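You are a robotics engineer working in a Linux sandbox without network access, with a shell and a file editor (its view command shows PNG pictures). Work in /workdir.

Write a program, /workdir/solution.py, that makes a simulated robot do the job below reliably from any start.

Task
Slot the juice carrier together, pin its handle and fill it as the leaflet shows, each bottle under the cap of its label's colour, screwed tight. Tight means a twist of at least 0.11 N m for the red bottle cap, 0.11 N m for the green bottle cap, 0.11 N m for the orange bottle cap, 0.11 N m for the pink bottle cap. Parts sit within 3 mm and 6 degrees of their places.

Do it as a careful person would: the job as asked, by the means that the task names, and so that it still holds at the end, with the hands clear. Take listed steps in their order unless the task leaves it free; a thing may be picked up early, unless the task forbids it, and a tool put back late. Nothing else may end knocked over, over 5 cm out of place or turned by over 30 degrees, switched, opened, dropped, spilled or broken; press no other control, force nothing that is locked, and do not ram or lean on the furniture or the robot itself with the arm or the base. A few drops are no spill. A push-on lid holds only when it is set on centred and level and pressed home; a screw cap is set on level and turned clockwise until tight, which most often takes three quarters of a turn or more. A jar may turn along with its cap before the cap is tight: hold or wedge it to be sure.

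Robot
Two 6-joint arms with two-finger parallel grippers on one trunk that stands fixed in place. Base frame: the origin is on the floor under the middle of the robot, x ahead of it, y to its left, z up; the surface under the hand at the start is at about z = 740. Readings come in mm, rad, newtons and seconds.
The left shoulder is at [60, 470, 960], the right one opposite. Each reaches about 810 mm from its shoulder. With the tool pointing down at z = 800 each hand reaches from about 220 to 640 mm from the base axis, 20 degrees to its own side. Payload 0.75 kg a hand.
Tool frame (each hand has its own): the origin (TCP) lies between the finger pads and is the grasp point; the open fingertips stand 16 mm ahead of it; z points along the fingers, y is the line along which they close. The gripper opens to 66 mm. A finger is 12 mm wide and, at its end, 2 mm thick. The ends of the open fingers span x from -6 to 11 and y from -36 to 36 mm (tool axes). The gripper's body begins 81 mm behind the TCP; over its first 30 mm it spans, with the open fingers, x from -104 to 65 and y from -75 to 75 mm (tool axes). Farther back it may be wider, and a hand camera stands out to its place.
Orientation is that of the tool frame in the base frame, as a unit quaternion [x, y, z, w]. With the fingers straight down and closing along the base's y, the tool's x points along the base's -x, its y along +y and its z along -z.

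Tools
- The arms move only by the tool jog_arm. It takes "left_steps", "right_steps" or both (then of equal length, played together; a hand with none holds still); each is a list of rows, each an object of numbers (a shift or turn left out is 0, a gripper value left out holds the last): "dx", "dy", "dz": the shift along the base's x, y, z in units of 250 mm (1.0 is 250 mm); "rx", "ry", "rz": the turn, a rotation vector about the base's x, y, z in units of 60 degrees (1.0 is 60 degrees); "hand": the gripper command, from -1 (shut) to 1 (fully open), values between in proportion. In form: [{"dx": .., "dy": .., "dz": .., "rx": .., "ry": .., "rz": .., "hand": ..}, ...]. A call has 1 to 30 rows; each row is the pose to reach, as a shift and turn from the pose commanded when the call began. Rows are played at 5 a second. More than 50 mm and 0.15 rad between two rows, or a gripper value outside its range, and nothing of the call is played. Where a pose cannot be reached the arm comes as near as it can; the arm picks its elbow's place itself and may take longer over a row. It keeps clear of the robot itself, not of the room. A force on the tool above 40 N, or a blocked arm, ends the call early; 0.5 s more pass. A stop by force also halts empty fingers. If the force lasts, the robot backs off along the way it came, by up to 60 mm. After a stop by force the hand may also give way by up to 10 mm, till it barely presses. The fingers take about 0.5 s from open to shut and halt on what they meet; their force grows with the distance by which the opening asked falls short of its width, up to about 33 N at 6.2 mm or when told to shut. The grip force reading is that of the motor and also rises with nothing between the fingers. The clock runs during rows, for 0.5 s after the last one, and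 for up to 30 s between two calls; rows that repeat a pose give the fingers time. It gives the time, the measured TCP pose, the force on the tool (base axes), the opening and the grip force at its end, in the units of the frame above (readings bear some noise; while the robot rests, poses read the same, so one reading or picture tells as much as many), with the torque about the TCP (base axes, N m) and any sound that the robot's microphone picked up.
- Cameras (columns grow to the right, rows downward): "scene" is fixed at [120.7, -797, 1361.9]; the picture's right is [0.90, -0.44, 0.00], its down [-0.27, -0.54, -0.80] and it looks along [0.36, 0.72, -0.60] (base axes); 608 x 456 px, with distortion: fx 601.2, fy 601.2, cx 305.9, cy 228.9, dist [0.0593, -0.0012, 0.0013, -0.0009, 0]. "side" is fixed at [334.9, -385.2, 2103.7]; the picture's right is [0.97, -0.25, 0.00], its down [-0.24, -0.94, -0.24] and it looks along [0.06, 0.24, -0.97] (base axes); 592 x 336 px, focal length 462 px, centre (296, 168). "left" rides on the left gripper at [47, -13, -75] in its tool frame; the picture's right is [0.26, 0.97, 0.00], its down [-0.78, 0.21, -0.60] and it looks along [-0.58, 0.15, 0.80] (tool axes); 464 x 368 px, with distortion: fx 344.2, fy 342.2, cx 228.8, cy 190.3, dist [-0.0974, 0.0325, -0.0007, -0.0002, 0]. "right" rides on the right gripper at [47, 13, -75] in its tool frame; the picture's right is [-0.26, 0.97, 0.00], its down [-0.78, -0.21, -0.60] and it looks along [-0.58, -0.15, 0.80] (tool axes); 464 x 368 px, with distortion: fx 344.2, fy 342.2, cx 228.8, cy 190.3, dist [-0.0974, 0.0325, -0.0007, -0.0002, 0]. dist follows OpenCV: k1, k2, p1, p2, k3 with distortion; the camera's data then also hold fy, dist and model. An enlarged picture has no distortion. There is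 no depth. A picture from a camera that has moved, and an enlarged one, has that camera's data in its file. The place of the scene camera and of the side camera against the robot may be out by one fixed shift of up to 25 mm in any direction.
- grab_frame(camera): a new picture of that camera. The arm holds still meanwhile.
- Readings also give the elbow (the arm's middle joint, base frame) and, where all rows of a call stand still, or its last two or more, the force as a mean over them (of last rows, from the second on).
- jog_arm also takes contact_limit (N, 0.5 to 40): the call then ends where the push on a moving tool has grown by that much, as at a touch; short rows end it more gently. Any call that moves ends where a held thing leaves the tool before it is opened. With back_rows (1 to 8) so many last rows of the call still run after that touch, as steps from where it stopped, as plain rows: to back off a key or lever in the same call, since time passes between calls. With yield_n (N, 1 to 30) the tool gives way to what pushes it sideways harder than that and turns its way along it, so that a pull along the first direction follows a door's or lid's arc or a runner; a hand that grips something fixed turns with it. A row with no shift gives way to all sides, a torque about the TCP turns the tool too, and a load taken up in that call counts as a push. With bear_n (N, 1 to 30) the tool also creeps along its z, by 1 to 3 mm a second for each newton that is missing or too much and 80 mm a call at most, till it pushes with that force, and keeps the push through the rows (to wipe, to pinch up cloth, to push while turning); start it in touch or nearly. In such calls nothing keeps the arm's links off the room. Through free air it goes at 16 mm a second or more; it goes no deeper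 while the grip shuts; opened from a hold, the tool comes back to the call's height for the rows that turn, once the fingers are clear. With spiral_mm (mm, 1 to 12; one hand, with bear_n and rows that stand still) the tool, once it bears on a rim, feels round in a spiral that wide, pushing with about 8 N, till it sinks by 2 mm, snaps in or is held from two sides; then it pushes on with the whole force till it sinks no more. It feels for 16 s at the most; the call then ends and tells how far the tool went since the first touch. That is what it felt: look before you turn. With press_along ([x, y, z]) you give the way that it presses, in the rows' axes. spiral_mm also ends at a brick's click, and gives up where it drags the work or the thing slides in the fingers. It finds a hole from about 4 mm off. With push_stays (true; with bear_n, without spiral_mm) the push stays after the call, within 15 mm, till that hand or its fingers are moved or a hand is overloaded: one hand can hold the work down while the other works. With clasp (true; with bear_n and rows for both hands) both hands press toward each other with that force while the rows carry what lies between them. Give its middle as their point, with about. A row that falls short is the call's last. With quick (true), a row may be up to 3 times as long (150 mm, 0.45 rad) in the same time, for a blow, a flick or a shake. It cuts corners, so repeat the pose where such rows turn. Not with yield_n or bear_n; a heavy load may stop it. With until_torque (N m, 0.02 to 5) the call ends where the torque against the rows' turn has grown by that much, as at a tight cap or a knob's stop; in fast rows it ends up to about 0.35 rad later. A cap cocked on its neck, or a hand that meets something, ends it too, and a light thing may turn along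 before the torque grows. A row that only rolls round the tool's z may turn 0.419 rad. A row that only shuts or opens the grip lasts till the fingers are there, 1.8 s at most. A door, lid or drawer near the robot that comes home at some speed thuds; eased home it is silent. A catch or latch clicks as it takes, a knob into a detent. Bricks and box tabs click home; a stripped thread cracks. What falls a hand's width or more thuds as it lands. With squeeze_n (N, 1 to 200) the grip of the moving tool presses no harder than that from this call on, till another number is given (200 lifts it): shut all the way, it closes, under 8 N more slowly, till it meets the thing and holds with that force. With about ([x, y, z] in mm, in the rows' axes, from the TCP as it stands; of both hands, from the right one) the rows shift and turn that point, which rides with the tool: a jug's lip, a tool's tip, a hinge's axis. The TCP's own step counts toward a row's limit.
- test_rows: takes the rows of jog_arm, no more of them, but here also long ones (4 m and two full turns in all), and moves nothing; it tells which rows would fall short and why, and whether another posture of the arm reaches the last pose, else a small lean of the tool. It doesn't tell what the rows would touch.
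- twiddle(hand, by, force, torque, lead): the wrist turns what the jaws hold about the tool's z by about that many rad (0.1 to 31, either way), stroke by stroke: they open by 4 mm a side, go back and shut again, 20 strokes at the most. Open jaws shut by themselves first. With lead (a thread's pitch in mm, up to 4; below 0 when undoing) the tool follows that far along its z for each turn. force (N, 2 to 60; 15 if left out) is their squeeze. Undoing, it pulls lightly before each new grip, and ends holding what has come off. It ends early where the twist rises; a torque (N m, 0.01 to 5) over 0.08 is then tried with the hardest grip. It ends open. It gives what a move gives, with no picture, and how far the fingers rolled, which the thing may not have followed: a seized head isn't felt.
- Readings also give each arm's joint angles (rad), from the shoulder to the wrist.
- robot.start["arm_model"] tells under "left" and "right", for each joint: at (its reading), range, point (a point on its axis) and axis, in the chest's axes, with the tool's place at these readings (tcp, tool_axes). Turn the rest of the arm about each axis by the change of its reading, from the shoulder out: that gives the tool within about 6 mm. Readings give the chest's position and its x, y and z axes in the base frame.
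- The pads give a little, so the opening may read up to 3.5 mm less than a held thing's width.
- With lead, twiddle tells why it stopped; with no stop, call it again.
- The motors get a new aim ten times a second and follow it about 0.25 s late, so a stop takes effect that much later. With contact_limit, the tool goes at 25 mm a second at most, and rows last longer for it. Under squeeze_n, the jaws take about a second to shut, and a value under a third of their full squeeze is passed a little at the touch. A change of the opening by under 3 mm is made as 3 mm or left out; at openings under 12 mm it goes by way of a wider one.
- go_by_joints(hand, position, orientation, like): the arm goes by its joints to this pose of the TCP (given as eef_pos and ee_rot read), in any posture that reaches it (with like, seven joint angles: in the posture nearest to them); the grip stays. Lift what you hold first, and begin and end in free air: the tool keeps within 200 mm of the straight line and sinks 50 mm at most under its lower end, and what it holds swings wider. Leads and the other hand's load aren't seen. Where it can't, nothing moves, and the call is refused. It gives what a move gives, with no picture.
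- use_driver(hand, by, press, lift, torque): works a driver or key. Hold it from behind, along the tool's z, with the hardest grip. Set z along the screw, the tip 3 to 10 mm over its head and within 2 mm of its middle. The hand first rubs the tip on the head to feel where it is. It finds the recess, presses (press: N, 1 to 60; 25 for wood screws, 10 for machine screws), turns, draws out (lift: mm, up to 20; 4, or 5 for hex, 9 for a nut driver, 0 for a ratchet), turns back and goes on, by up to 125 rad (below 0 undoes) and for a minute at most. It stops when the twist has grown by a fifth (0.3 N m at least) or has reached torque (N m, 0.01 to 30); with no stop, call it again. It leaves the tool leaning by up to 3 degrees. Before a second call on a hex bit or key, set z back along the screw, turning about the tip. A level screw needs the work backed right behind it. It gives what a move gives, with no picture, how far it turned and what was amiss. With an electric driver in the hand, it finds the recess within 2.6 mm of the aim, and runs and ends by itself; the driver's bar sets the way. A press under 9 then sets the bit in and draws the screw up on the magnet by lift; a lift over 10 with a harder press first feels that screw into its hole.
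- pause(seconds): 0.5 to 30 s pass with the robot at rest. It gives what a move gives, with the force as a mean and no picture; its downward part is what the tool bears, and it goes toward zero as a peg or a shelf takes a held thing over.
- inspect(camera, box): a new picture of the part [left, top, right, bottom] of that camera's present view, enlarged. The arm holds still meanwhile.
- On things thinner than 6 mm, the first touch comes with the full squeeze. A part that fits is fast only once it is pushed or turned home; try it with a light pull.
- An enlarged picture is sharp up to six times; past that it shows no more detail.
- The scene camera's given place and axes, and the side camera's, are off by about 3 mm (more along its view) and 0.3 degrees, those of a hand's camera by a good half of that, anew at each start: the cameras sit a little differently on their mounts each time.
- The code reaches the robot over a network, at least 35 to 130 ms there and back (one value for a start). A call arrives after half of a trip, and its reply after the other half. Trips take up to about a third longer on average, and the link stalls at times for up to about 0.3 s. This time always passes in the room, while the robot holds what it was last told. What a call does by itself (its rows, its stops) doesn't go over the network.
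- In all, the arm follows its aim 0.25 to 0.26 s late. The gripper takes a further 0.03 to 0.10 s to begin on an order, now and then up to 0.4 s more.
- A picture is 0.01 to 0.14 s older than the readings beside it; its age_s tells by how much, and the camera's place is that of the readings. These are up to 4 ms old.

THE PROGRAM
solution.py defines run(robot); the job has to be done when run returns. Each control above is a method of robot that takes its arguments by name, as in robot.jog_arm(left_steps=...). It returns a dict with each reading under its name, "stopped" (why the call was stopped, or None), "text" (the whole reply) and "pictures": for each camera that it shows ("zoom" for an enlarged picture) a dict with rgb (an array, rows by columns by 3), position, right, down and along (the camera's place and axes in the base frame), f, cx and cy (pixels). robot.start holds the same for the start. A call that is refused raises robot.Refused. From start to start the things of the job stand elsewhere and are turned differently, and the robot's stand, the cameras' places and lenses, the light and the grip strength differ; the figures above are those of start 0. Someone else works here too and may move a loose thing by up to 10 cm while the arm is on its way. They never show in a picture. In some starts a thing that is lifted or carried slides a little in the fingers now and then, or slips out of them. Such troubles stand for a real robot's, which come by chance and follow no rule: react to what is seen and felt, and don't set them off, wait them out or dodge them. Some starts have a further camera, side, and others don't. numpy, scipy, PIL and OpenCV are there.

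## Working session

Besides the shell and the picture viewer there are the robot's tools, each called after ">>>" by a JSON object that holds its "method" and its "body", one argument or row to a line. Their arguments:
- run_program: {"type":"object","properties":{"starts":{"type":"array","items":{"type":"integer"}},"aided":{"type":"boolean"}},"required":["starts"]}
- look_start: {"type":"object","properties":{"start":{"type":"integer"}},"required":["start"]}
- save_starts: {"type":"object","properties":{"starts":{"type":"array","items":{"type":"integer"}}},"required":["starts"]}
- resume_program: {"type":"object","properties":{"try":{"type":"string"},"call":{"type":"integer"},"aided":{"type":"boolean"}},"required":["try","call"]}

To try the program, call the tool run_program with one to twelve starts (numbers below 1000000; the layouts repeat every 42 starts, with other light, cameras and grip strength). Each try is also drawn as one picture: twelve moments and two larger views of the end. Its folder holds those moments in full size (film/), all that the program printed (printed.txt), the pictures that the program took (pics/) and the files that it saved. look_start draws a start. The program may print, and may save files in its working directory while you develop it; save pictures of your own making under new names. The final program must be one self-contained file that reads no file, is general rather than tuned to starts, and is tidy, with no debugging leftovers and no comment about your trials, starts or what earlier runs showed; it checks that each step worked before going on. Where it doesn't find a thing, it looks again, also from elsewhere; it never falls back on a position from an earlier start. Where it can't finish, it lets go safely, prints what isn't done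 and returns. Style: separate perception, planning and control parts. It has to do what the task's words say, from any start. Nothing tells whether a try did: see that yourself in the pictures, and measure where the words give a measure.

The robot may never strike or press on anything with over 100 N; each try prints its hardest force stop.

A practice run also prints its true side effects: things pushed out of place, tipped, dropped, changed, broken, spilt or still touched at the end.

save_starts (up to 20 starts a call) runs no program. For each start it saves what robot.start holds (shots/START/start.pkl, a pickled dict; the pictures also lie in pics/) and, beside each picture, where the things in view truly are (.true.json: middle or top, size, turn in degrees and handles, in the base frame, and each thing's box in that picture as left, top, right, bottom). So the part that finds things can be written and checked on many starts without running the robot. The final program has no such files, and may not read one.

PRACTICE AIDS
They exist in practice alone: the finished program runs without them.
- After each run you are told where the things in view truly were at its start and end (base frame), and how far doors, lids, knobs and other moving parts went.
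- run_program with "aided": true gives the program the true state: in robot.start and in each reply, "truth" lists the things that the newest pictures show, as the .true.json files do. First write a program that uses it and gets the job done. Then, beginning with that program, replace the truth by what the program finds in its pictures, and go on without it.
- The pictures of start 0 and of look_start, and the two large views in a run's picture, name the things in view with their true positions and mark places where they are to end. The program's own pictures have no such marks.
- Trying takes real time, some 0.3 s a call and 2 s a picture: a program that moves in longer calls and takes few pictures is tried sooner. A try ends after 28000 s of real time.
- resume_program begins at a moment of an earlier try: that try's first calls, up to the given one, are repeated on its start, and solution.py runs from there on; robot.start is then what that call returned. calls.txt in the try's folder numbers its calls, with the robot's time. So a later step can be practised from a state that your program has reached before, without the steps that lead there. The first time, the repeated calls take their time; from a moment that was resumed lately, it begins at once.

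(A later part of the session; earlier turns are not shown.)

>>> {"method": "run_program", "body": {
  "starts": [11,0],
  "aided": true
}}

```text
start 11: the program ran to its end; ended at 470 s after 325 calls; force stops 0; side effects: none; picture: runs/014_start11/film.png
truly, at the start (base frame, mm): carrier floor middle [370.0, 49.0, 762.0], turned -92.0 degrees; cross board middle [328.0, 294.0, 775.0], turned -87.0 degrees; cross board middle [362.0, 296.0, 775.0], turned -87.0 degrees; cross board middle [396.0, 297.0, 775.0], turned -87.0 degrees; side board middle [430.0, 299.0, 770.0], turned -87.0 degrees; side board middle [464.0, 300.0, 770.0], turned -87.0 degrees; handle board middle [498.0, 302.0, 814.0], turned -87.0 degrees; locking pin middle [262.0, -114.0, 748.0], turned -131.0 degrees; locking pin middle [232.0, 134.0, 748.0], turned -92.0 degrees; pomegranate juice bottle middle [301.0, -178.0, 788.0], turned 109.0 degrees; apple juice bottle middle [512.0, 98.0, 788.0], turned -169.0 degrees; orange juice bottle middle [489.0, -219.0, 788.0], turned -115.0 degrees; raspberry juice bottle middle [396.0, -177.0, 788.0], turned -52.0 degrees; red bottle cap middle [447.0, -115.0, 747.0], turned -19.0 degrees; green bottle cap middle [520.0, -148.0, 747.0], turned -144.0 degrees; orange bottle cap middle [580.0, -142.0, 747.0], turned 58.0 degrees
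truly, at the end (base frame, mm): carrier floor middle [318.0, 42.0, 762.0], turned -164.0 degrees; cross board middle [368.0, 56.0, 778.0], turned 106.0 degrees; cross board middle [318.0, 42.0, 778.0], turned 106.0 degrees; cross board middle [268.0, 28.0, 778.0], turned 106.0 degrees; side board middle [303.0, 92.0, 782.0], turned 16.0 degrees; side board middle [332.0, -8.0, 782.0], turned 16.0 degrees; handle board middle [317.0, 42.0, 826.0], turned 16.0 degrees; locking pin middle [262.0, -114.0, 748.0], turned -131.0 degrees; locking pin middle [232.0, 134.0, 748.0], turned -92.0 degrees; pomegranate juice bottle middle [301.0, -178.0, 788.0], turned 109.0 degrees; apple juice bottle middle [512.0, 98.0, 788.0], turned -169.0 degrees; orange juice bottle middle [489.0, -219.0, 788.0], turned -115.0 degrees; raspberry juice bottle middle [396.0, -177.0, 788.0], turned -52.0 degrees; red bottle cap middle [447.0, -115.0, 747.0], turned -19.0 degrees; green bottle cap middle [520.0, -148.0, 747.0], turned -144.0 degrees; orange bottle cap middle [580.0, -142.0, 747.0], turned 58.0 degrees
 0.8 -0.8 | -0.1 0.1 0.1]
width 5.10
#25 c293 load handle left+scene+side m0.92/490 [0.4 0.1 -1.1 | -0.1 0.2 -0.0] sd [0.2 0.1 0.3] m0.97/1832 [-0.0 -0.3 0.3 | -0.2 0.2 0.0] sd [0.1 0.1 0.2]
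#26 c297 load handle left+scene+side m0.90/489 [0.0 0.1 0.1 | 0.0 -0.0 -0.0] sd [0.2 0.1 0.3] m0.97/1781 [0.1 0.5 0.6 | -0.2 0.2 -0.0] sd [0.1 0.1 0.2]
   adv 50.54 51.27 [0.1 -0.0 -0.0 | -0.2 -0.1 0.0] [1.8, -2.0, 4.7]
   adv 47.54 47.43 [0.3 0.5 -0.0 | -0.3 -0.1 0.0] [2.6, -3.4, 3.9]
   adv 44.54 45.40 [0.1 0.0 -0.0 | -0.1 -0.2 0.0] [1.8, -1.5, 4.2]
   adv 41.54 42.32 [0.4 -0.2 -0.0 | -0.2 -0.1 0.0] [2.7, -2.1, 4.0]
   adv 36.54 36.59 [0.2 0.6 -0.0 | -0.2 -0.1 -0.0] [2.0, -2.2, 3.3]
   adv 31.54 32.69 [0.3 0.3 -0.0 | -0.2 -0.2 0.0] [1.7, -1.4, 3.9]
   adv 26.54 28.16 [0.2 0.0 -0.0 | -0.1 -0.2 0.0] [2.0, -2.1, 4.0]
   adv 21.54 22.69 [0.3 -0.2 -0.0 | -0.2 -0.2 0.1] [1.2, -2.7, 2.6]
   adv 16.54 17.44 [0.5 0.3 -0.0 | -0.2 -0.2 0.1] [1.9, -2.2, 4.1]
   adv 11.54 12.32 [0.4 0.1 -0.0 | -0.2 -0.2 0.1] [2.1, -1.5, 4.2]
   adv 6.54 7.12 [0.4 0.3 -0.0 | -0.2 -0.2 0.1] [1.4, -2.1, 3.7]
   adv 1.54 2.26 [0.6 0.3 -0.0 | -0.1 -0.2 0.1] [-0.2, -2.3, 4.1]
   adv 0.00 0.77 [0.9 0.7 -0.0 | -0.2 -0.2 0.1] [2.1, -3.5, 3.2]
   press 5.25 0.93 [ 0.9  0.3 -0.9] [3.6, -5.8, 15.9]
   press 10.50 1.02 [ 1.1  0.4 -1. ] [-1.5, 1.1, 20.0]
   press 15 12.46 [ -0.6   3.1 -12.5] [4.7, -6.4, 19.1]
#27 c321 seat handle left+scene+side m0.92/504 [-0.2 -0.0 -0.5 | -0.3 0.2 -0.0] sd [0.2 0.1 0.3] m0.96/1818 [-0.2 -0.4 0.1 | -0.1 0.2 0.0] sd [0.1 0.1 0.2]
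SEATED handle [-0.4 -0.3 -0.6 | -0.4 0.4 -0.0]
== step 8 pin 1 call 321 t 462.2 real 338
plan pin (left 4.80 10.00 32 0 [])
#28 c325 sight pin left+scene m0.89/100 [-0.2 0.1 -0.6 | -0.0 0.1 0.4] sd [0.7 0.1 0.9] colour 0.00
Traceback (most recent call last):
  File "solution.py", line 2197, in run
    try: step(*arguments)
         ~~~~^^^^^^^^^^^^
  File "solution.py", line 2131, in fit_pin
    self.fit_part(pins[np.argmin([plan.cost if plan else np.inf for plan in plans])], place)
    ~~~~~~~~~~~~~^^^^^^^^^^^^^^^^^^^^^^^^^^^^^^^^^^^^^^^^^^^^^^^^^^^^^^^^^^^^^^^^^^^^^^^^^^^
  File "solution.py", line 2119, in fit_part
    arm = self.transfer(part, lambda: berth_for(part.kind, carrier.T, place), carrier)
  File "solution.py", line 2077, in transfer
    self.relocate(thing)
    ~~~~~~~~~~~~~^^^^^^^
  File "solution.py", line 2050, in relocate
    raise Trouble(f'the {thing} has gone')
<run_path>.Trouble: the pin has gone
== end call 325 t 469.5 real 342

start 0: the program ran to its end; ended at 606 s after 462 calls; force stops 0; side effects: none; picture: runs/014_start0/film.png
truly, at the start (base frame, mm): carrier floor middle [427.0, -112.0, 762.0], turned -86.0 degrees; cross board middle [348.0, 137.0, 775.0], turned -93.0 degrees; cross board middle [382.0, 135.0, 775.0], turned -93.0 degrees; cross board middle [416.0, 134.0, 775.0], turned -93.0 degrees; side board middle [450.0, 132.0, 770.0], turned -93.0 degrees; side board middle [484.0, 130.0, 770.0], turned -93.0 degrees; handle board middle [518.0, 129.0, 814.0], turned -93.0 degrees; locking pin middle [284.0, 150.0, 748.0], turned 75.0 degrees; locking pin middle [274.0, 37.0, 748.0], turned 81.0 degrees; pomegranate juice bottle middle [376.0, -278.0, 788.0], turned -139.0 degrees; apple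 juice bottle middle [569.0, -172.0, 788.0], turned -121.0 degrees; orange juice bottle middle [645.0, -298.0, 788.0], turned 25.0 degrees; raspberry juice bottle middle [543.0, -253.0, 788.0], turned -7.0 degrees; red bottle cap middle [309.0, -254.0, 747.0], turned 153.0 degrees; green bottle cap middle [612.0, -416.0, 747.0], turned 26.0 degrees; orange bottle cap middle [253.0, -120.0, 747.0], turned 63.0 degrees
truly, at the end (base frame, mm): carrier floor middle [368.0, -99.0, 762.0], turned -71.0 degrees; cross board middle [350.0, -49.0, 778.0], turned -161.0 degrees; cross board middle [367.0, -98.0, 778.0], turned -161.0 degrees; cross board middle [384.0, -147.0, 778.0], turned -161.0 degrees; side board middle [318.0, -115.0, 782.0], turned -71.0 degrees; side board middle [416.0, -81.0, 782.0], turned -71.0 degrees; handle board middle [367.0, -98.0, 826.0], turned -71.0 degrees; locking pin middle [320.0, -26.0, 769.0], turned -74.0 degrees; locking pin middle [372.0, -188.0, 769.0], turned -65.0 degrees; pomegranate juice bottle middle [414.0, -322.0, 788.0], turned -139.0 degrees; apple juice bottle middle [569.0, -172.0, 788.0], turned -121.0 degrees; orange juice bottle middle [645.0, -298.0, 788.0], turned 25.0 degrees; raspberry juice bottle middle [543.0, -253.0, 788.0], turned -7.0 degrees; red bottle cap middle [309.0, -254.0, 747.0], turned 153.0 degrees; green bottle cap middle [612.0, -416.0, 747.0], turned 26.0 degrees; orange bottle cap middle [253.0, -120.0, 747.0], turned 63.0 degrees
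5 0.1] [-4.1, 8.2, 1.5]
   press 10.50 8.61 [ 8.1  2.9 -0.2] [-5.1, 7.4, 1.1]
   press 15 17.14 [15.9  6.6  0. ] [-3.5, 3.9, -0.5]
#32 c390 seat pin left+side m0.69/65 [-1.4 -0.2 0.2 | -2.9 0.2 -0.7] sd [0.6 0.2 1.2] m0.62/853 [1.7 2.0 -0.5 | -0.2 -1.0 0.2] sd [0.1 0.2 0.3]
SEATED pin [-3.2 1.0 2.0 | -1.9 -0.0 -0.9]
== step 9 pin 2 call 390 t 504.0 real 405
plan pin (right 8.04 10.00 22 0 [red bottle])
plan red bottle (right 0.70 0.00 42 0 [])
#33 c395 sight red bottle right+scene m0.87/242 [0.2 0.1 0.2 | -0.1 -0.0 0.0] sd [0.2 0.2 0.8] colour 0.78
close_in miss [-0.6 0.0 -1.9 | 0.0 -0.3 0.3]
width 23.20
#34 c409 load red bottle right+scene m0.77/206 [-1.3 0.1 0.2 | -0.3 0.2 -0.0] sd [0.2 0.1 0.7]
   adv 3.76 2.13 [0.3 1.1 0.0 | -0.2 -0.1 -0.2] [2.2, 2.2, 2.6]
   adv 0.76 1.97 [-0.2 1.1 0.0 | -0.2 -0.3 -0.2] [1.8, 1.6, 2.9]
   adv 0 1.15 [-0.2 0.9 0.0 | -0.2 -0.3 -0.1] [0.0, -0.1, 6.9]
   press 1.05 -0.02 [0.2 0.1 0. ] [-6.0, -2.0, 8.0]
   press 2.10 -0.03 [0.3 0.  0. ] [-2.6, -0.4, 9.9]
   press 3 0.02 [ 0.4 -0.  -0. ] [-1.9, 0.4, 11.0]
plan pin (right 4.11 10.00 22 0 [])
#35 c425 sight pin right+scene m0.86/173 [2.5 0.5 -0.5 | -0.1 0.1 0.3] sd [0.5 0.1 0.8] colour 1.00
close_in miss [1.5 -2.1 -3.7 | 0.6 0.5 -0.1]
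width 14.80
#36 c439 load pin right m0.98/47 [-1.7 0.1 -0.5 | 0.1 0.4 -0.2] sd [0.6 0.2 0.8] m0.77/197 [2.1 -1.1 2.1 | -0.2 -0.1 -0.2] sd [0.1 0.2 0.3]
#37 c442 load pin right+side m0.98/48 [-0.5 0.0 0.4 | 0.1 1.0 -0.1] sd [0.6 0.2 0.8] m0.70/704 [0.7 0.5 -0.3 | 0.0 0.4 -1.0] sd [0.1 0.2 0.3]
   adv 32.74 33.22 [0.1 -1.3 0.3 | 0.3 0.0 -0.1] [-5.8, -3.9, 2.8]
   adv 29.74 30.40 [0.0 -0.3 0.1 | 0.3 -0.1 0.1] [-7.2, -4.3, 2.3]
   adv 26.74 28.04 [0.0 0.9 0.1 | 0.2 -0.0 -0.1] [-7.9, -3.2, 3.5]
   adv 23.74 25.28 [0.2 0.5 0.9 | 0.2 0.0 -0.0] [-6.7, -3.4, 2.1]
   adv 18.74 19.78 [0.0 1.6 0.2 | 0.2 -0.1 -0.0] [-7.1, -4.0, 1.9]
   adv 13.74 15.19 [0.0 1.2 0.3 | 0.2 -0.1 -0.0] [-7.0, -4.4, 2.8]
   adv 8.74 10.74 [0.2 0.6 0.8 | 0.2 0.1 0.2] [-8.1, -6.4, 2.1]
   adv 3.74 5.94 [0.1 0.4 0.7 | 0.2 0.1 0.0] [-7.9, -4.3, 2.2]
   adv 0 1.79 [0.2 0.3 0.9 | 0.2 0.0 0.1] [-7.2, -5.3, 3.1]
   press 5.25 6.56 [6.2 2.1 3. ] [-5.8, -3.6, 1.8]
   press 10.50 12.10 [11.4  4.   5.2] [-6.9, -4.1, -2.0]
   press 15 18.12 [17.2  5.8  7.5] [-4.4, -1.9, -2.1]
#38 c462 seat pin right+scene m0.77/126 [-3.2 -0.7 3.0 | 1.3 -2.8 3.8] sd [0.2 0.1 0.4] m0.75/498 [1.0 -0.3 2.4 | 0.9 -0.5 -0.2] sd [0.1 0.2 0.3]
SEATED pin [-2.1 -0.0 0.2 | 1.8 -2.0 4.0]
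== end call 462 t 606.3 real 483
```

```bash
cd /workdir; cat runs/014_start11/printed.txt | cut -c1-200 | head -150
```

```text
== step 0 finding the things call 0 t 0 real 0
calib right True 0.99 0.04 [364.9  50.7   1.6]
calib right True 0.98 0.36 [367.1  49.3   1.6]
calib right True 0.99 0.18 [368.2  48.3   1.5]
calib right False 0.98 0.41 [367.9  46.6   1.5]
calib right False 0.96 1.20 [367.8  46.7   1.5]
calib right False 0.98 0.44 [367.9  46.7   1.5]
calib right False 1.00 0.14 [368.1  46.8   1.5]
calib right False 0.98 0.58 [367.8  46.7   1.5]
calib left True 0.98 0.08 [371.1  47.3   1.5]
calib left True 0.96 0.57 [371.6  46.    1.5]
calib left True 0.98 0.48 [370.8  46.4   1.5]
calib left False 0.95 0.31 [370.9  46.5   1.5]
calib left False 0.97 0.43 [370.8  46.2   1.5]
calib left False 0.97 0.44 [370.3  46.    1.5]
calib left False 0.97 0.36 [370.3  46.1   1.5]
calib left False 0.95 0.75 [370.5  45.9   1.5]
calib scene True 1.00 0.11 [370.4  48.3   1.5]
calib side True 0.99 0.49 [370.7  48.8   1.5]
found orange bottle 0.74 [ 488.1 -219.7]
found pink bottle 0.80 [ 396.3 -178.2]
found red bottle 0.67 [ 300.1 -178.6]
found green bottle 0.77 [512.4  96.8]
found orange cap 0.82 [ 579.6 -143.4]
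found pink cap 0.94 [483.3  17.5]
found red cap 0.90 [ 446.  -116.1]
found green cap 0.91 [ 519.4 -149.3]
found pin 0.72 [ 250.9 -104. ]
found pin 0.52 [ 252.2 -105.8]
label -0.70
#1 c60 stock scene+side
== step 1 bringing the floor within reach call 60 t 95.5 real 71
site [314.6  44. ] -166.64 6.17 from [370.7  48.8] -91.64
drag plan (left 0.95 15 [])
#2 c65 sight floor left+scene+side m0.98/755 [0.2 -0.4 0.2 | 0.1 0.1 -0.0] sd [0.1 0.1 0.3] colour 1
close_in miss [-0.0 -0.2 -0.0 | 0.1 -0.0 -0.0]
width 22.80
drag None [-0.1 -0.0 0.1 | 0.1 -0.2 -1.2]
#3 c78 sight floor left+scene+side m0.99/807 [-2.5 1.8 0.1 | 0.0 0.0 1.2] sd [0.1 0.1 0.3] colour 1
== step 2 slotting in cross board 1 call 78 t 136.0 real 94
plan cross (left 0.76 0.00 22 0.00 [])
#4 c82 sight cross left+scene m0.96/293 [0.3 0.2 0.5 | 0.0 0.0 0.1] sd [0.3 0.1 0.5] colour 1
close_in miss [0.4 -0.1 -0.8 | 0.2 0.0 -0.1]
width 5.10
#5 c98 load cross left+scene+side m0.97/181 [0.4 -0.1 -0.4 | -0.2 -0.1 -0.0] sd [0.3 0.1 0.4] m0.98/372 [0.2 0.3 0.3 | 0.0 -0.0 -0.0] sd [0.1 0.2 0.3]
#6 c102 load cross left+scene+side m0.97/180 [0.1 0.0 -0.2 | -0.0 -0.0 0.0] sd [0.3 0.1 0.4] m0.97/347 [-0.1 -0.2 0.4 | 0.0 -0.0 0.0] sd [0.1 0.2 0.3]
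   adv 10.51 10.97 [-0.9 1.2 0.0 | -0.3 -0.4 0.1] [1.2, -1.4, 3.7]
   adv 7.51 7.78 [0.7 0.7 0.0 | -0.1 0.2 -0.1] [-5.5, 6.3, 2.8]
   adv 4.51 6.47 [0.4 0.5 0.0 | -0.1 0.1 -0.1] [-2.5, 2.0, 5.2]
   adv 1.51 2.03 [0.7 0.2 -0.0 | -0.0 0.3 -0.2] [-1.8, 1.0, 3.5]
   adv 0.00 0.89 [0.5 0.3 0.0 | -0.0 0.3 -0.2] [-0.4, 0.3, 2.8]
   press 5.25 0.93 [ 0.2 -0.1 -0.9] [4.0, -5.7, 13.9]
   press 10.50 0.84 [ 0.3 -0.1 -0.8] [-0.8, 1.4, 18.9]
   press 15 0.92 [ 0.3 -0.1 -0.9] [1.6, -3.1, 26.3]
#7 c118 seat cross left+scene+side m0.96/279 [-0.3 -0.1 0.1 | -0.1 0.1 0.1] sd [0.2 0.1 0.3] m0.99/446 [0.1 -0.6 -0.2 | 0.1 0.1 0.1] sd [0.1 0.2 0.2]
SEATED cross [0.3 0.0 0.3 | -0.1 0.1 0.0]
== step 3 slotting in cross board 2 call 118 t 186.0 real 129
plan cross (left 0.69 0.00 22 0.00 [])
#8 c124 sight cross left+scene+side m0.95/329 [0.1 -0.1 0.4 | 0.0 0.0 0.1] sd [0.3 0.1 0.4] colour 1
close_in miss [-0.0 0.1 -0.0 | 0.2 -0.1 0.1]
width 5.10
#9 c137 load cross left+scene m0.95/161 [0.4 0.2 -0.1 | -0.1 -0.2 0.1] sd [0.2 0.2 0.4] m0.91/594 [-0.3 0.1 0.4 | -0.2 0.0 0.1] sd [0.1 0.1 0.2]
#10 c140 load cross left+scene m0.97/161 [-0.0 0.0 -0.1 | 0.0 0.0 -0.0] sd [0.2 0.2 0.4] m0.93/557 [0.0 -0.4 0.4 | -0.3 -0.0 -0.0] sd [0.1 0.1 0.2]
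   adv 9.96 9.48 [0.7 1.5 0.0 | 0.1 0.1 0.1] [-6.6, 8.6, 2.6]
   adv 6.96 8.43 [-0.5 1.6 0.0 | -0.2 -0.1 0.1] [-2.4, 4.5, 4.2]
   adv 3.96 4.13 [-0.2 0.0 0.0 | -0.1 0.2 0.1] [-0.4, 0.5, 4.4]
   adv 0.96 1.35 [-0.3 -0.1 -0.0 | -0.1 0.3 0.1] [-0.9, 0.5, 3.9]
   adv 0.00 0.61 [-0.2 -0.1 -0.0 | -0.1 0.3 0.1] [-0.4, 0.2, 4.7]
   press 5.25 0.74 [ 0.2 -0.1 -0.7] [1.8, -3.5, 14.5]
   press 10.50 1.13 [ 0.3 -0.2 -1.1] [3.6, -5.4, 23.2]
   press 15 1.33 [ 0.2  0.2 -1.3] [0.1, -1.3, 26.1]
#11 c156 seat cross left+scene+side m0.97/264 [0.6 -0.3 -0.0 | -0.1 -0.2 -0.1] sd [0.2 0.1 0.2] m0.95/773 [0.1 0.3 0.0 | -0.2 0.0 -0.0] sd [0.1 0.1 0.2]
SEATED cross [0.2 -0.2 -0.0 | -0.1 -0.5 -0.1]
== step 4 slotting in cross board 3 call 156 t 239.1 real 169
plan cross (left 0.59 0.00 22 0.00 [])
#12 c162 sight cross left+scene+side m0.95/359 [0.1 -0.8 0.4 | 0.1 -0.0 0.0] sd [0.3 0.1 0.4] colour 1
close_in miss [0.0 0.4 -0.5 | -0.0 -0.0 0.2]
width 4.80
#13 c175 load cross left+scene m0.97/185 [0.3 0.2 -0.3 | -0.1 0.0 0.1] sd [0.2 0.1 0.4] m0.94/588 [-0.1 -0.1 0.6 | -0.2 0.1 -0.1] sd [0.1 0.1 0.2]
#14 c178 load cross left+scene m0.95/185 [-0.0 0.1 -0.3 | 0.1 0.1 -0.0] sd [0.2 0.1 0.4] m0.95/539 [-0.1 0.0 0.4 | -0.2 0.1 0.0] sd [0.1 0.1 0.2]
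   adv 9.30 10.01 [1.2 0.6 -0.0 | 0.0 0.2 -0.3] [0.2, 1.2, 2.5]
   adv 6.30 6.38 [0.5 0.0 -0.0 | 0.0 0.2 -0.3] [-1.5, 4.3, 4.3]
   adv 3.30 2.60 [0.3 -0.1 -0.0 | 0.0 0.2 -0.3] [-0.3, 0.6, 3.7]
   adv 0.30 0.34 [-0.3 -0.0 0.0 | -0.0 0.1 -0.3] [-0.9, 2.2, 5.6]
   adv 0.00 0.15 [-0.4 0.0 0.0 | -0.0 0.1 -0.3] [-0.9, 1.7, 5.8]
   press 5.25 0.17 [ 0.1  0.3 -0.2] [1.7, -4.5, 16.3]
   press 10.50 0.13 [ 0.1  0.2 -0.1] [-0.8, 2.0, 23.5]
   press 15 1.29 [ 0.1  0.3 -1.3] [-1.2, 1.1, 24.9]
#15 c193 seat cross left+scene m0.97/249 [0.4 -0.1 0.0 | -0.2 -0.2 0.2] sd [0.2 0.2 0.3] m0.93/698 [0.2 0.0 0.1 | -0.2 0.1 0.0] sd [0.1 0.1 0.2]
SEATED cross [0.3 0.1 0.0 | -0.3 -0.4 0.2]
== step 5 slotting in side board 4 call 193 t 292.4 real 206
plan side (left 2.29 30.00 22 12.00 [])
#16 c198 sight side left+scene+side m0.97/404 [-1.3 -0.8 0.3 | -0.1 0.1 -0.1] sd [0.7 0.2 0.6] colour 1
close_in miss [-0.2 1.0 -0.5 | -0.2 0.1 -0.6]
width 5.10
#17 c213 load side left+scene m0.99/230 [0.9 0.1 0.4 | -0.0 -0.0 0.0] sd [0.4 0.1 0.3] m0.96/885 [0.6 0.2 0.8 | -0.1 0.1 0.1] sd [0.3 0.1 0.2]
#18 c216 load side left+scene m0.98/233 [0.2 0.0 0.0 | 0.0 -0.0 -0.0] sd [0.4 0.1 0.3] m0.96/872 [-0.0 -0.1 0.8 | -0.1 0.1 0.0] sd [0.3 0.1 0.2]
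   adv 51.62 51.60 [0.1 -0.3 -0.1 | 0.1 -0.0 -0.0] [-0.6, 0.5, 3.4]
   adv 48.62 49.39 [0.5 -0.4 -0.3 | 0.1 0.1 0.2] [-0.4, -1.2, 4.2]
   adv 45.62 46.83 [0.6 -0.4 -0.4 | 0.1 0.1 0.1] [0.5, -3.0, 4.1]
   adv 42.62 43.37 [0.8 -0.4 -0.5 | 0.1 0.1 0.0] [0.5, -1.7, 3.5]
   adv 37.62 37.66 [0.8 -0.4 -0.4 | 0.2 0.1 0.2] [1.0, -2.8, 5.3]
   adv 32.62 33.35 [0.7 -0.4 -0.4 | 0.1 0.1 0.1] [0.9, -2.2, 5.2]
   adv 27.62 28.07 [0.8 -0.5 -0.5 | 0.0 0.1 0.1] [0.8, -1.8, 4.5]
   adv 22.62 22.46 [0.8 -0.4 -0.4 | 0.0 0.1 0.0] [0.8, -1.3, 4.9]
   adv 17.62 18.21 [0.8 -0.5 -0.5 | 0.1 0.1 0.1] [0.0, -3.1, 4.3]
   adv 12.62 12.87 [0.8 -0.3 -0.5 | 0.0 0.1 0.0] [1.1, -3.3, 4.1]
   adv 12.00 11.99 [0.8 0.0 -0.4 | 0.1 0.1 0.2] [1.2, -4.2, 4.4]
#19 c234 seat side left+scene+side m0.98/254 [0.2 -0.2 0.0 | -0.2 -0.1 0.0] sd [0.4 0.2 0.3] m0.96/1428 [-0.3 0.3 0.5 | -0.2 0.1 0.0] sd [0.2 0.1 0.2]
SEATED side [-0.0 0.1 -0.7 | -0.4 0.0 -0.0]
== step 6 slotting in side board 5 call 234 t 345.1 real 246
plan side (left 3.40 25.00 12 12.00 [])
#20 c239 sight side left+scene+side m0.99/321 [-0.9 -0.8 0.5 | -0.1 -0.1 -0.1] sd [0.7 0.3 0.8] colour 1
close_in miss [0.4 0.7 0.2 | -0.2 0.0 -0.2]
width 5.10
#21 c254 load side left+scene m0.98/235 [1.1 0.0 -0.5 | -0.2 0.2 -0.0] sd [0.3 0.2 0.3] m0.96/893 [-0.2 -0.4 0.4 | -0.1 0.2 -0.0] sd [0.1 0.1 0.2]
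#22 c257 load side left+scene m0.98/235 [-0.1 0.0 0.0 | -0.0 0.0 0.0] sd [0.3 0.2 0.3] m0.97/839 [0.1 -0.1 0.4 | -0.1 0.1 -0.0] sd [0.1 0.1 0.1]
   adv 50.73 51.56 [-0.1 0.2 0.0 | 0.1 -0.1 0.2] [-0.8, 0.8, 3.4]
   adv 47.73 49.09 [0.2 -0.4 -0.1 | 0.3 -0.0 0.1] [1.5, -2.5, 3.9]
   adv 44.73 45.31 [0.3 0.3 -0.1 | 0.1 0.0 0.0] [-0.1, 1.8, 3.4]
   adv 41.73 40.73 [0.2 1.3 -0.1 | -0.4 -0.0 0.2] [-1.6, 7.1, 3.0]
   adv 36.73 37.55 [0.3 -0.2 -0.2 | -0.0 -0.0 -0.0] [-0.2, -1.4, 4.0]
   adv 31.73 33.21 [0.3 -0.6 -0.2 | -0.0 -0.0 0.0] [0.4, -2.9, 4.1]
   adv 26.73 27.64 [0.3 -0.3 -0.2 | -0.0 0.0 0.1] [0.2, 0.4, 3.2]
   adv 21.73 23.12 [0.3 -0.1 -0.1 | 0.0 0.0 -0.0] [0.9, -3.6, 4.3]
   adv 16.73 17.51 [0.4 -0.2 -0.2 | -0.0 0.0 0.1] [0.6, -1.7, 4.0]
   adv 12.00 13.33 [0.4 -0.5 -0.2 | -0.0 -0.0 0.0] [1.3, -1.5, 4.0]
#23 c273 seat side left+scene m0.99/229 [-0.2 -0.0 0.4 | -0.2 0.0 0.1] sd [0.3 0.2 0.3] m0.96/924 [-0.1 0.2 0.5 | -0.1 0.1 0.0] sd [0.2 0.1 0.2]
SEATED side [-0.3 0.2 -0.0 | -0.3 0.1 0.0]
== step 7 slotting in handle board 6 call 273 t 401.1 real 289
plan handle (left 0.38 0.00 22 0.00 [])
#24 c278 sight handle left+scene+side m0.99/518 [-0.7 -1.4 0.9 | -0.1 -0.1 -0.1] sd [0.6 0.2 0.7] colour 1
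close_in miss [0.2 0.8 -0.8 | -0.1 0.1 0.1]
width 5.10
#25 c293 load handle left+scene+side m0.92/490 [0.4 0.1 -1.1 | -0.1 0.2 -0.0] sd [0.2 0.1 0.3] m0.97/1832 [-0.0 -0.3 0.3 | -0.2 0.2 0.0] sd [0.1 0.1 0.2]
#26 c297 load handle left+scene+side m0.90/489 [0.0 0.1 0.1 | 0.0 -0.0 -0.0] sd [0.2 0.1 0.3] m0.97/1781 [0.1 0.5 0.6 | -0.2 0.2 -0.0] sd [0.1 0.1 0.2]
   adv 50.54 51.27 [0.1 -0.0 -0.0 | -0.2 -0.1 0.0] [1.8, -2.0, 4.7]
   adv 47.54 47.43 [0.3 0.5 -0.0 | -0.3 -0.1 0.0] [2.6, -3.4, 3.9]
   adv 44.54 45.40 [0.1 0.0 -0.0 | -0.1 -0.2 0.0] [1.8, -1.5, 4.2]
   adv 41.54 42.32 [0.4 -0.2 -0.0 | -0.2 -0.1 0.0] [2.7, -2.1, 4.0]
   adv 36.54 36.59 [0.2 0.6 -0.0 | -0.2 -0.1 -0.0] [2.0, -2.2, 3.3]
   adv 31.54 32.69 [0.3 0.3 -0.0 | -0.2 -0.2 0.0] [1.7, -1.4, 3.9]
   adv 26.54 28.16 [0.2 0.0 -0.0 | -0.1 -0.2 0.0] [2.0, -2.1, 4.0]
   adv 21.54 22.69 [0.3 -0.2 -0.0 | -0.2 -0.2 0.1] [1.2, -2.7, 2.6]
   adv 16.54 17.44 [0.5 0.3 -0.0 | -0.2 -0.2 0.1] [1.9, -2.2, 4.1]
   adv 11.54 12.32 [0.4 0.1 -0.0 | -0.2 -0.2 0.1] [2.1, -1.5, 4.2]
   adv 6.54 7.12 [0.4 0.3 -0.0 | -0.2 -0.2 0.1] [1.4, -2.1, 3.7]
   adv 1.54 2.26 [0.6 0.3 -0.0 | -0.1 -0.2 0.1] [-0.2, -2.3, 4.1]
   adv 0.00 0.77 [0.9 0.7 -0.0 | -0.2 -0.2 0.1] [2.1, -3.5, 3.2]
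   press 5.25 0.93 [ 0.9  0.3 -0.9] [3.6, -5.8, 15.9]
```

```bash
cd /workdir; cat > show.py <<'EOF'
import sys,glob,cv2,numpy as np
d=glob.glob('/workdir/runs/%03d_*start%s'%(int(sys.argv[1]),sys.argv[2]))[0]
ims=[cv2.imread(f'{d}/d{int(k):03d}.jpg') for k in sys.argv[3:]];w=max(i.shape[1] for i in ims)
im=np.vstack([np.pad(i,((0,0),(0,w-i.shape[1]),(0,0))) for i in ims]);k=min(1,1500/w,1500/len(im))
cv2.imwrite('/workdir/v/a.png',cv2.resize(im,None,fx=k,fy=k,interpolation=cv2.INTER_AREA))
EOF
grep -v "   adv" runs/014_start0/printed.txt | cut -c1-180 | sed -n '18,200p' | grep -v "press\|width\|^plan\|load \(cross\|side\|handle\)"; python show.py 14 0 31 32 38
```

```text
calib scene True 0.96 0.12 [ 429.1 -109.6    1.6]
calib side True 0.99 0.66 [ 428.3 -110.5    1.6]
found orange bottle 0.68 [ 647.3 -296.4]
found pink bottle 0.84 [ 544.7 -251.3]
found red bottle 0.70 [ 378.4 -277.7]
found green bottle 0.81 [ 570.3 -170.1]
found orange cap 0.51 [ 254.1 -119.7]
found pink cap 0.83 [ 534.8 -399.5]
found red cap 0.88 [ 310.5 -252.9]
found green cap 0.91 [ 615.  -414.7]
found pin 0.84 [297.7 147. ]
found pin 0.78 [289.2  35.8]
label -0.81
#1 c60 stock scene+side
== step 1 bringing the floor within reach call 60 t 91.0 real 71
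site [ 346.1 -100. ] -71.19 7.75 from [ 428.3 -110.5] -86.19
drag plan (right 0.67 11 [])
#2 c66 sight floor right+scene+side m0.98/712 [0.6 0.0 -0.6 | 0.1 0.1 0.0] sd [0.1 0.1 0.3] colour 1
close_in miss [0.1 0.7 -0.1 | -0.0 0.0 0.3]
drag None [-2.0 1.3 -0.5 | -0.1 0.0 0.4]
#3 c79 sight floor right+scene+side m0.98/720 [1.0 1.9 -1.0 | -0.0 0.0 -0.6] sd [0.1 0.1 0.3] colour 1
== step 2 slotting in cross board 1 call 79 t 132.8 real 96
#4 c85 sight cross left+scene m0.98/254 [0.1 0.1 0.1 | -0.0 -0.0 -0.2] sd [0.3 0.2 0.6] colour 1
close_in miss [0.9 -0.3 0.7 | 0.1 0.0 0.0]
#7 c120 seat cross left+scene+side m0.99/337 [-0.2 0.1 0.6 | -0.1 0.3 0.2] sd [0.2 0.2 0.3] m0.99/353 [-0.2 -0.0 0.4 | 0.1 -0.2 0.0] sd [0.1 0.2 0.2]
SEATED cross [-0.3 0.4 0.3 | -0.3 0.2 0.1]
== step 3 slotting in cross board 2 call 120 t 182.8 real 131
#8 c125 sight cross right+scene m0.97/174 [-0.1 -0.6 0.1 | -0.0 -0.1 -0.3] sd [0.9 0.2 0.6] colour 1
close_in miss [0.3 0.1 -0.2 | -0.0 -0.1 -0.1]
#11 c158 seat cross right+scene+side m0.97/399 [-0.8 -0.2 0.4 | -0.2 -0.1 -0.1] sd [0.2 0.2 0.2] m0.95/779 [0.1 -0.8 -0.2 | -0.1 0.2 0.0] sd [0.1 0.1 0.1]
SEATED cross [-0.0 0.0 0.6 | -0.4 -0.2 -0.2]
== step 4 slotting in cross board 3 call 158 t 228.2 real 167
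#12 c162 sight cross right+scene m0.97/207 [0.1 -0.4 0.4 | 0.2 -0.0 -0.2] sd [1.2 0.2 0.5] colour 1
close_in miss [-0.4 -0.2 -0.4 | -0.1 -0.1 -0.0]
#15 c196 seat cross right+scene+side m0.98/410 [1.0 -0.2 0.3 | -0.4 -0.1 0.2] sd [0.2 0.1 0.2] m0.96/976 [-0.1 1.1 0.2 | -0.1 0.2 0.2] sd [0.1 0.2 0.1]
SEATED cross [-0.4 -0.2 0.3 | -0.7 -0.2 -0.1]
== step 5 slotting in side board 4 call 196 t 271.1 real 200
#16 c202 sight side left+scene+side m0.97/471 [-0.6 -0.1 -0.5 | -0.0 0.0 -0.2] sd [0.7 0.2 0.5] colour 1
close_in miss [-2.5 0.7 -1.8 | -0.2 -0.2 0.2]
#20 c254 seat side left+scene+side m0.96/374 [0.4 -0.5 0.1 | -0.1 0.0 -0.0] sd [0.3 0.1 0.2] m0.95/1420 [0.1 -0.3 0.8 | 0.1 0.1 0.0] sd [0.2 0.1 0.2]
SEATED side [0.2 -0.2 -0.6 | -0.1 -0.1 -0.1]
== step 6 slotting in side board 5 call 254 t 337.9 real 254
#21 c259 sight side left+scene+side m0.99/382 [-0.1 -0.2 -0.4 | -0.1 -0.0 -0.2] sd [0.6 0.2 0.7] colour 1
close_in miss [-0.2 0.5 0.6 | -0.3 -0.2 -0.3]
#24 c297 seat side left+scene+side m0.98/345 [-0.8 -0.0 0.1 | -0.1 -0.1 0.3] sd [0.3 0.2 0.3] m0.96/1321 [-0.2 0.3 1.0 | 0.1 0.0 0.2] sd [0.2 0.1 0.2]
SEATED side [-0.4 -0.3 -1.1 | -0.3 -0.1 0.1]
== step 7 slotting in handle board 6 call 297 t 390.0 real 298
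#25 c302 sight handle left+scene+side m0.96/742 [-0.1 -0.1 -0.7 | -0.0 -0.0 -0.2] sd [0.8 0.2 0.5] colour 1
close_in miss [-1.4 -0.7 -0.1 | -0.1 -0.1 -0.1]
#28 c345 seat handle left+scene+side m0.96/616 [0.7 -0.1 0.6 | -0.0 -0.0 -0.1] sd [0.3 0.2 0.3] m0.96/1927 [0.3 -0.0 0.4 | 0.1 0.1 -0.2] sd [0.3 0.1 0.3]
SEATED handle [0.4 -0.1 0.2 | -0.1 -0.1 0.0]
== step 8 pin 1 call 345 t 442.0 real 349
#29 c351 sight pin left+scene+side m0.81/194 [-0.4 -0.7 -0.4 | 0.1 -0.0 -0.8] sd [0.4 0.1 0.8] colour 1.00
close_in miss [0.7 -0.1 0.0 | 0.1 -0.2 -0.1]
#30 c366 load pin left+scene+side m0.92/86 [-0.8 -0.1 1.6 | -0.1 0.7 -0.5] sd [0.3 0.3 0.3] m0.97/1504 [0.5 0.3 0.5 | 0.1 0.2 0.1] sd [0.1 0.2 0.2]
#31 c370 load pin left+scene+side m0.88/78 [-0.1 -0.1 0.3 | -0.0 -0.5 -0.0] sd [0.3 0.3 0.3] m0.96/1522 [-0.0 -0.3 0.5 | 0.1 0.2 0.0] sd [0.1 0.1 0.2]
#32 c390 seat pin left+side m0.69/65 [-1.4 -0.2 0.2 | -2.9 0.2 -0.7] sd [0.6 0.2 1.2] m0.62/853 [1.7 2.0 -0.5 | -0.2 -1.0 0.2] sd [0.1 0.2 0.3]
SEATED pin [-3.2 1.0 2.0 | -1.9 -0.0 -0.9]
== step 9 pin 2 call 390 t 504.0 real 405
#33 c395 sight red bottle right+scene m0.87/242 [0.2 0.1 0.2 | -0.1 -0.0 0.0] sd [0.2 0.2 0.8] colour 0.78
close_in miss [-0.6 0.0 -1.9 | 0.0 -0.3 0.3]
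#34 c409 load red bottle right+scene m0.77/206 [-1.3 0.1 0.2 | -0.3 0.2 -0.0] sd [0.2 0.1 0.7]
#35 c425 sight pin right+scene m0.86/173 [2.5 0.5 -0.5 | -0.1 0.1 0.3] sd [0.5 0.1 0.8] colour 1.00
close_in miss [1.5 -2.1 -3.7 | 0.6 0.5 -0.1]
#36 c439 load pin right m0.98/47 [-1.7 0.1 -0.5 | 0.1 0.4 -0.2] sd [0.6 0.2 0.8] m0.77/197 [2.1 -1.1 2.1 | -0.2 -0.1 -0.2] sd [0.1 0.2 0.3]
#37 c442 load pin right+side m0.98/48 [-0.5 0.0 0.4 | 0.1 1.0 -0.1] sd [0.6 0.2 0.8] m0.70/704 [0.7 0.5 -0.3 | 0.0 0.4 -1.0] sd [0.1 0.2 0.3]
#38 c462 seat pin right+scene m0.77/126 [-3.2 -0.7 3.0 | 1.3 -2.8 3.8] sd [0.2 0.1 0.4] m0.75/498 [1.0 -0.3 2.4 | 0.9 -0.5 -0.2] sd [0.1 0.2 0.3]
SEATED pin [-2.1 -0.0 0.2 | 1.8 -2.0 4.0]
== end call 462 t 606.3 real 483
```

View /workdir/v/a.png

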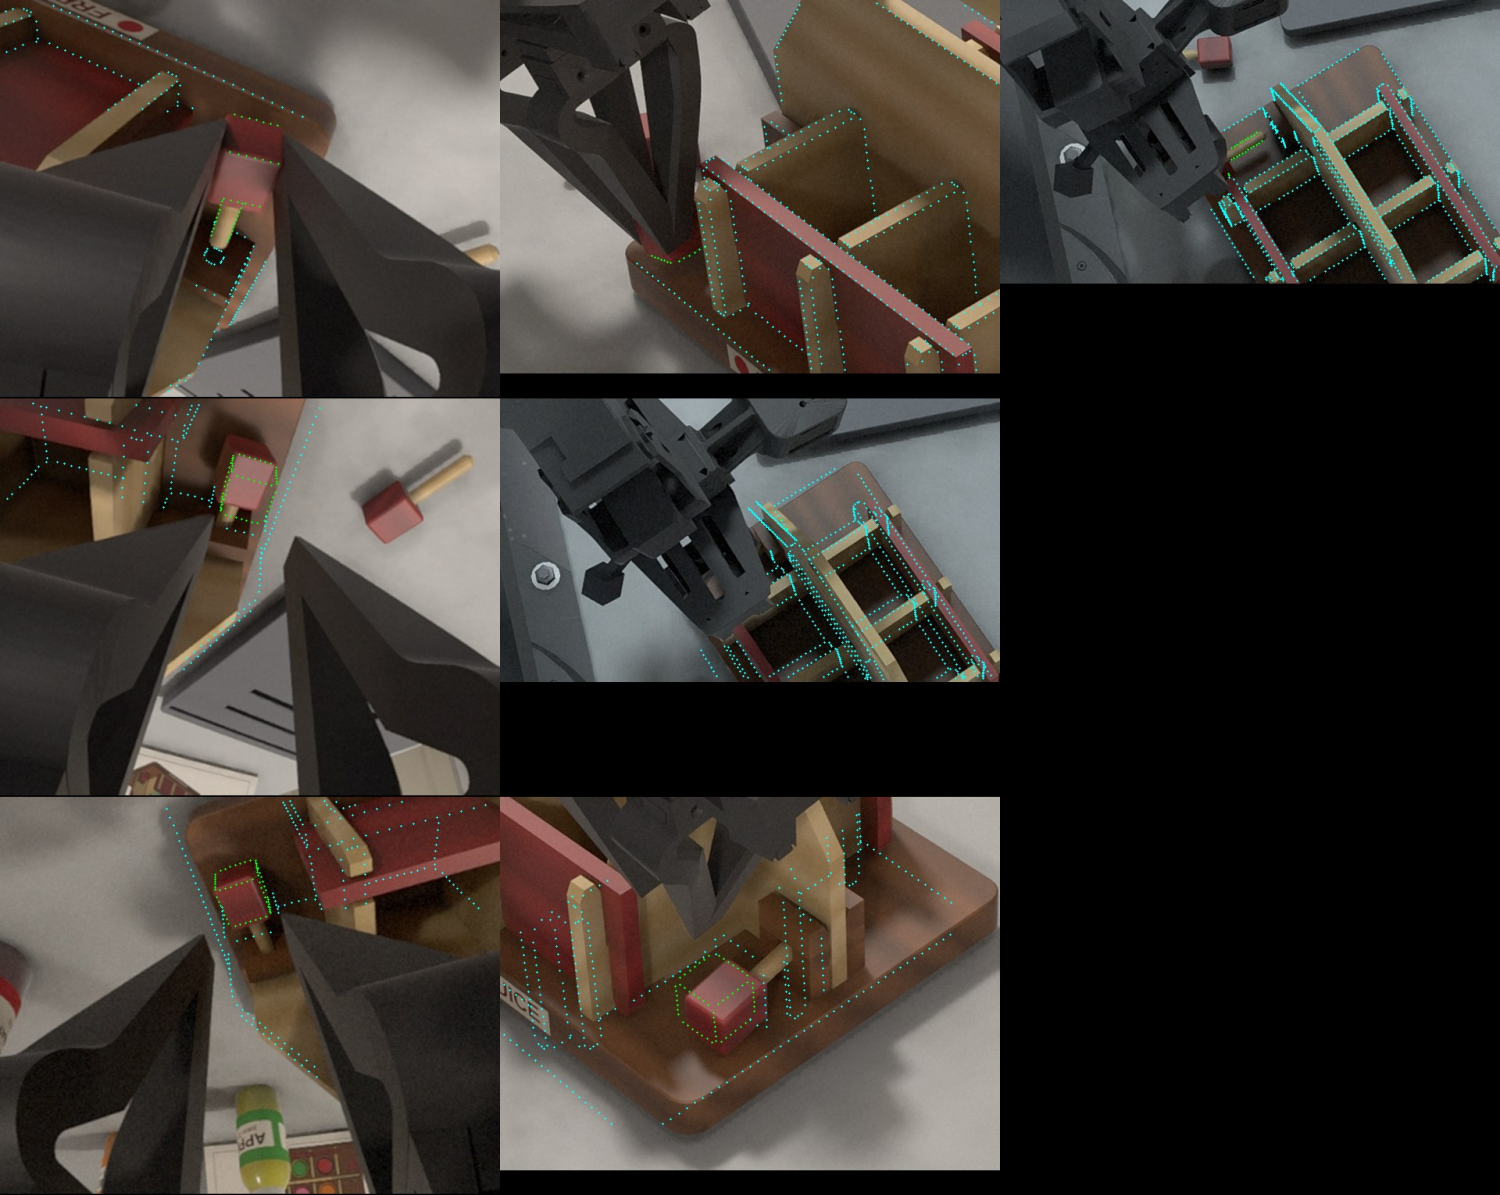

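```bash
cd /workdir; sed -n '/#31 c370/,/#32 c390/p' runs/014_start0/printed.txt | cut -c1-150; sed -n '/step 5 /,/step 6 /p' runs/014_start0/printed.txt | cut -c1-150; python show.py 14 11 28 1
```

```text
#31 c370 load pin left+scene+side m0.88/78 [-0.1 -0.1 0.3 | -0.0 -0.5 -0.0] sd [0.3 0.3 0.3] m0.96/1522 [-0.0 -0.3 0.5 | 0.1 0.2 0.0] sd [0.1 0.1 0.2]
   adv 32.14 32.55 [0.0 -0.4 0.2 | -0.1 0.1 0.3] [3.0, -11.8, -5.9]
   adv 29.14 28.65 [-0.0 0.3 -0.2 | -0.2 0.1 0.2] [3.5, -12.4, -5.9]
   adv 26.14 26.46 [-0.1 0.2 -0.4 | 0.2 0.1 -0.2] [5.2, -13.1, -6.6]
   adv 23.14 22.54 [-0.2 0.4 -0.8 | 0.1 0.1 -0.3] [0.5, -2.9, -6.0]
   adv 18.14 19.41 [-0.1 -0.5 -0.4 | 0.2 0.1 -0.4] [-3.3, 9.5, 3.8]
   adv 13.14 13.76 [-0.1 -0.1 -0.7 | 0.1 -0.0 -0.2] [-4.1, 9.5, 2.6]
   adv 8.14 10.17 [-0.1 -0.2 -0.4 | 0.2 0.1 -0.2] [-1.8, 1.1, 3.1]
   adv 3.14 3.50 [-0.1 0.1 -0.5 | 0.2 0.0 -0.2] [-3.7, 9.5, 4.0]
   adv 0 1.08 [-0.1 0.2 -0.5 | 0.2 0.1 -0.0] [-4.9, 10.0, 3.1]
   press 5.25 5.40 [5.2 1.5 0.1] [-4.1, 8.2, 1.5]
   press 10.50 8.61 [ 8.1  2.9 -0.2] [-5.1, 7.4, 1.1]
   press 15 17.14 [15.9  6.6  0. ] [-3.5, 3.9, -0.5]
#32 c390 seat pin left+side m0.69/65 [-1.4 -0.2 0.2 | -2.9 0.2 -0.7] sd [0.6 0.2 1.2] m0.62/853 [1.7 2.0 -0.5 | -0.2 -1.0 0.2] sd [0.1 0.2 0.3]
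== step 5 slotting in side board 4 call 196 t 271.1 real 200
plan side (left 2.67 30.00 22 12.00 [])
#16 c202 sight side left+scene+side m0.97/471 [-0.6 -0.1 -0.5 | -0.0 0.0 -0.2] sd [0.7 0.2 0.5] colour 1
close_in miss [-2.5 0.7 -1.8 | -0.2 -0.2 0.2]
width 4.90
#17 c217 load side left+scene+side m0.96/378 [0.2 -0.4 1.0 | 0.1 0.1 0.0] sd [0.3 0.1 0.2] m0.96/1536 [-0.1 -0.4 0.8 | 0.1 0.0 -0.1] sd [0.1 0.1 0.2]
#18 c221 load side left+scene+side m0.97/378 [0.0 -0.0 -0.1 | -0.0 0.0 -0.0] sd [0.3 0.1 0.2] m0.96/1531 [-0.0 -0.1 0.9 | 0.1 0.1 0.0] sd [0.1 0.1 0.2
   adv 51.32 51.33 [-0.3 2.3 0.2 | -0.4 -0.2 0.3] [1.5, -1.6, 4.1]
   adv 48.32 46.95 [1.0 2.2 -0.6 | -0.3 0.2 0.2] [-2.0, 1.8, 3.4]
   adv 45.32 43.82 [0.5 0.8 -0.3 | 0.0 0.1 -0.4] [-1.2, 3.1, 2.9]
   adv 42.32 40.97 [0.2 1.4 -0.1 | -0.1 0.1 -0.3] [0.4, -0.5, 3.8]
   adv 37.32 37.30 [0.3 1.5 -0.2 | -0.2 0.0 -0.4] [1.3, -1.4, 4.6]
   adv 32.32 32.33 [-0.1 1.7 0.0 | -0.2 0.0 -0.4] [-0.3, -0.4, 3.6]
   adv 27.32 27.55 [0.0 1.7 -0.0 | -0.2 0.0 -0.3] [0.2, -1.6, 4.1]
   adv 22.32 24.61 [-0.7 1.7 0.4 | -0.2 -0.3 -0.3] [-0.1, 0.9, 6.1]
   adv 17.32 24.14 [-1.1 1.7 0.6 | -0.3 -0.4 -0.3] [-0.3, 2.7, 12.0]
#19 c236 load side left+scene+side m0.96/378 [-0.0 0.1 -0.0 | 0.1 0.1 0.0] sd [0.3 0.1 0.2] m0.97/1531 [0.5 -0.1 0.8 | 0.1 0.1 0.1] sd [0.1 0.1 0.2]
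   adv 51.61 49.48 [0.5 -0.1 -0.3 | 0.1 0.2 -0.6] [-2.2, 4.3, 3.2]
   adv 48.61 47.25 [0.6 -0.3 -0.4 | 0.1 0.4 -0.6] [-1.2, 3.0, 3.3]
   adv 45.61 45.17 [0.3 -0.3 -0.2 | 0.1 0.4 -0.6] [-1.9, 3.3, 3.1]
   adv 42.61 43.50 [-0.9 0.4 0.6 | -0.2 -0.3 -0.1] [0.6, -1.1, 3.2]
   adv 37.61 38.38 [-0.1 0.3 0.1 | -0.2 -0.2 -0.1] [1.2, -0.8, 4.5]
   adv 32.61 33.74 [0.2 0.3 -0.1 | -0.3 -0.2 0.2] [-0.4, -0.8, 2.9]
   adv 27.61 27.22 [0.6 0.1 -0.4 | -0.2 -0.1 0.2] [-0.4, 0.6, 3.6]
   adv 22.61 22.11 [0.7 -1.0 -0.4 | 0.1 -0.1 0.1] [-0.8, 2.1, 4.2]
   adv 17.61 18.30 [0.0 -0.3 -0.0 | 0.1 -0.3 0.0] [0.8, -0.4, 4.3]
   adv 12.61 13.14 [-0.2 -0.5 0.1 | 0.1 -0.3 0.1] [1.0, -1.9, 3.7]
   adv 12.00 11.65 [0.6 -0.4 -0.3 | 0.1 -0.2 0.0] [0.5, -0.7, 3.6]
#20 c254 seat side left+scene+side m0.96/374 [0.4 -0.5 0.1 | -0.1 0.0 -0.0] sd [0.3 0.1 0.2] m0.95/1420 [0.1 -0.3 0.8 | 0.1 0.1 0.0] sd [0.2 0.1 0.2]
SEATED side [0.2 -0.2 -0.6 | -0.1 -0.1 -0.1]
== step 6 slotting in side board 5 call 254 t 337.9 real 254
```

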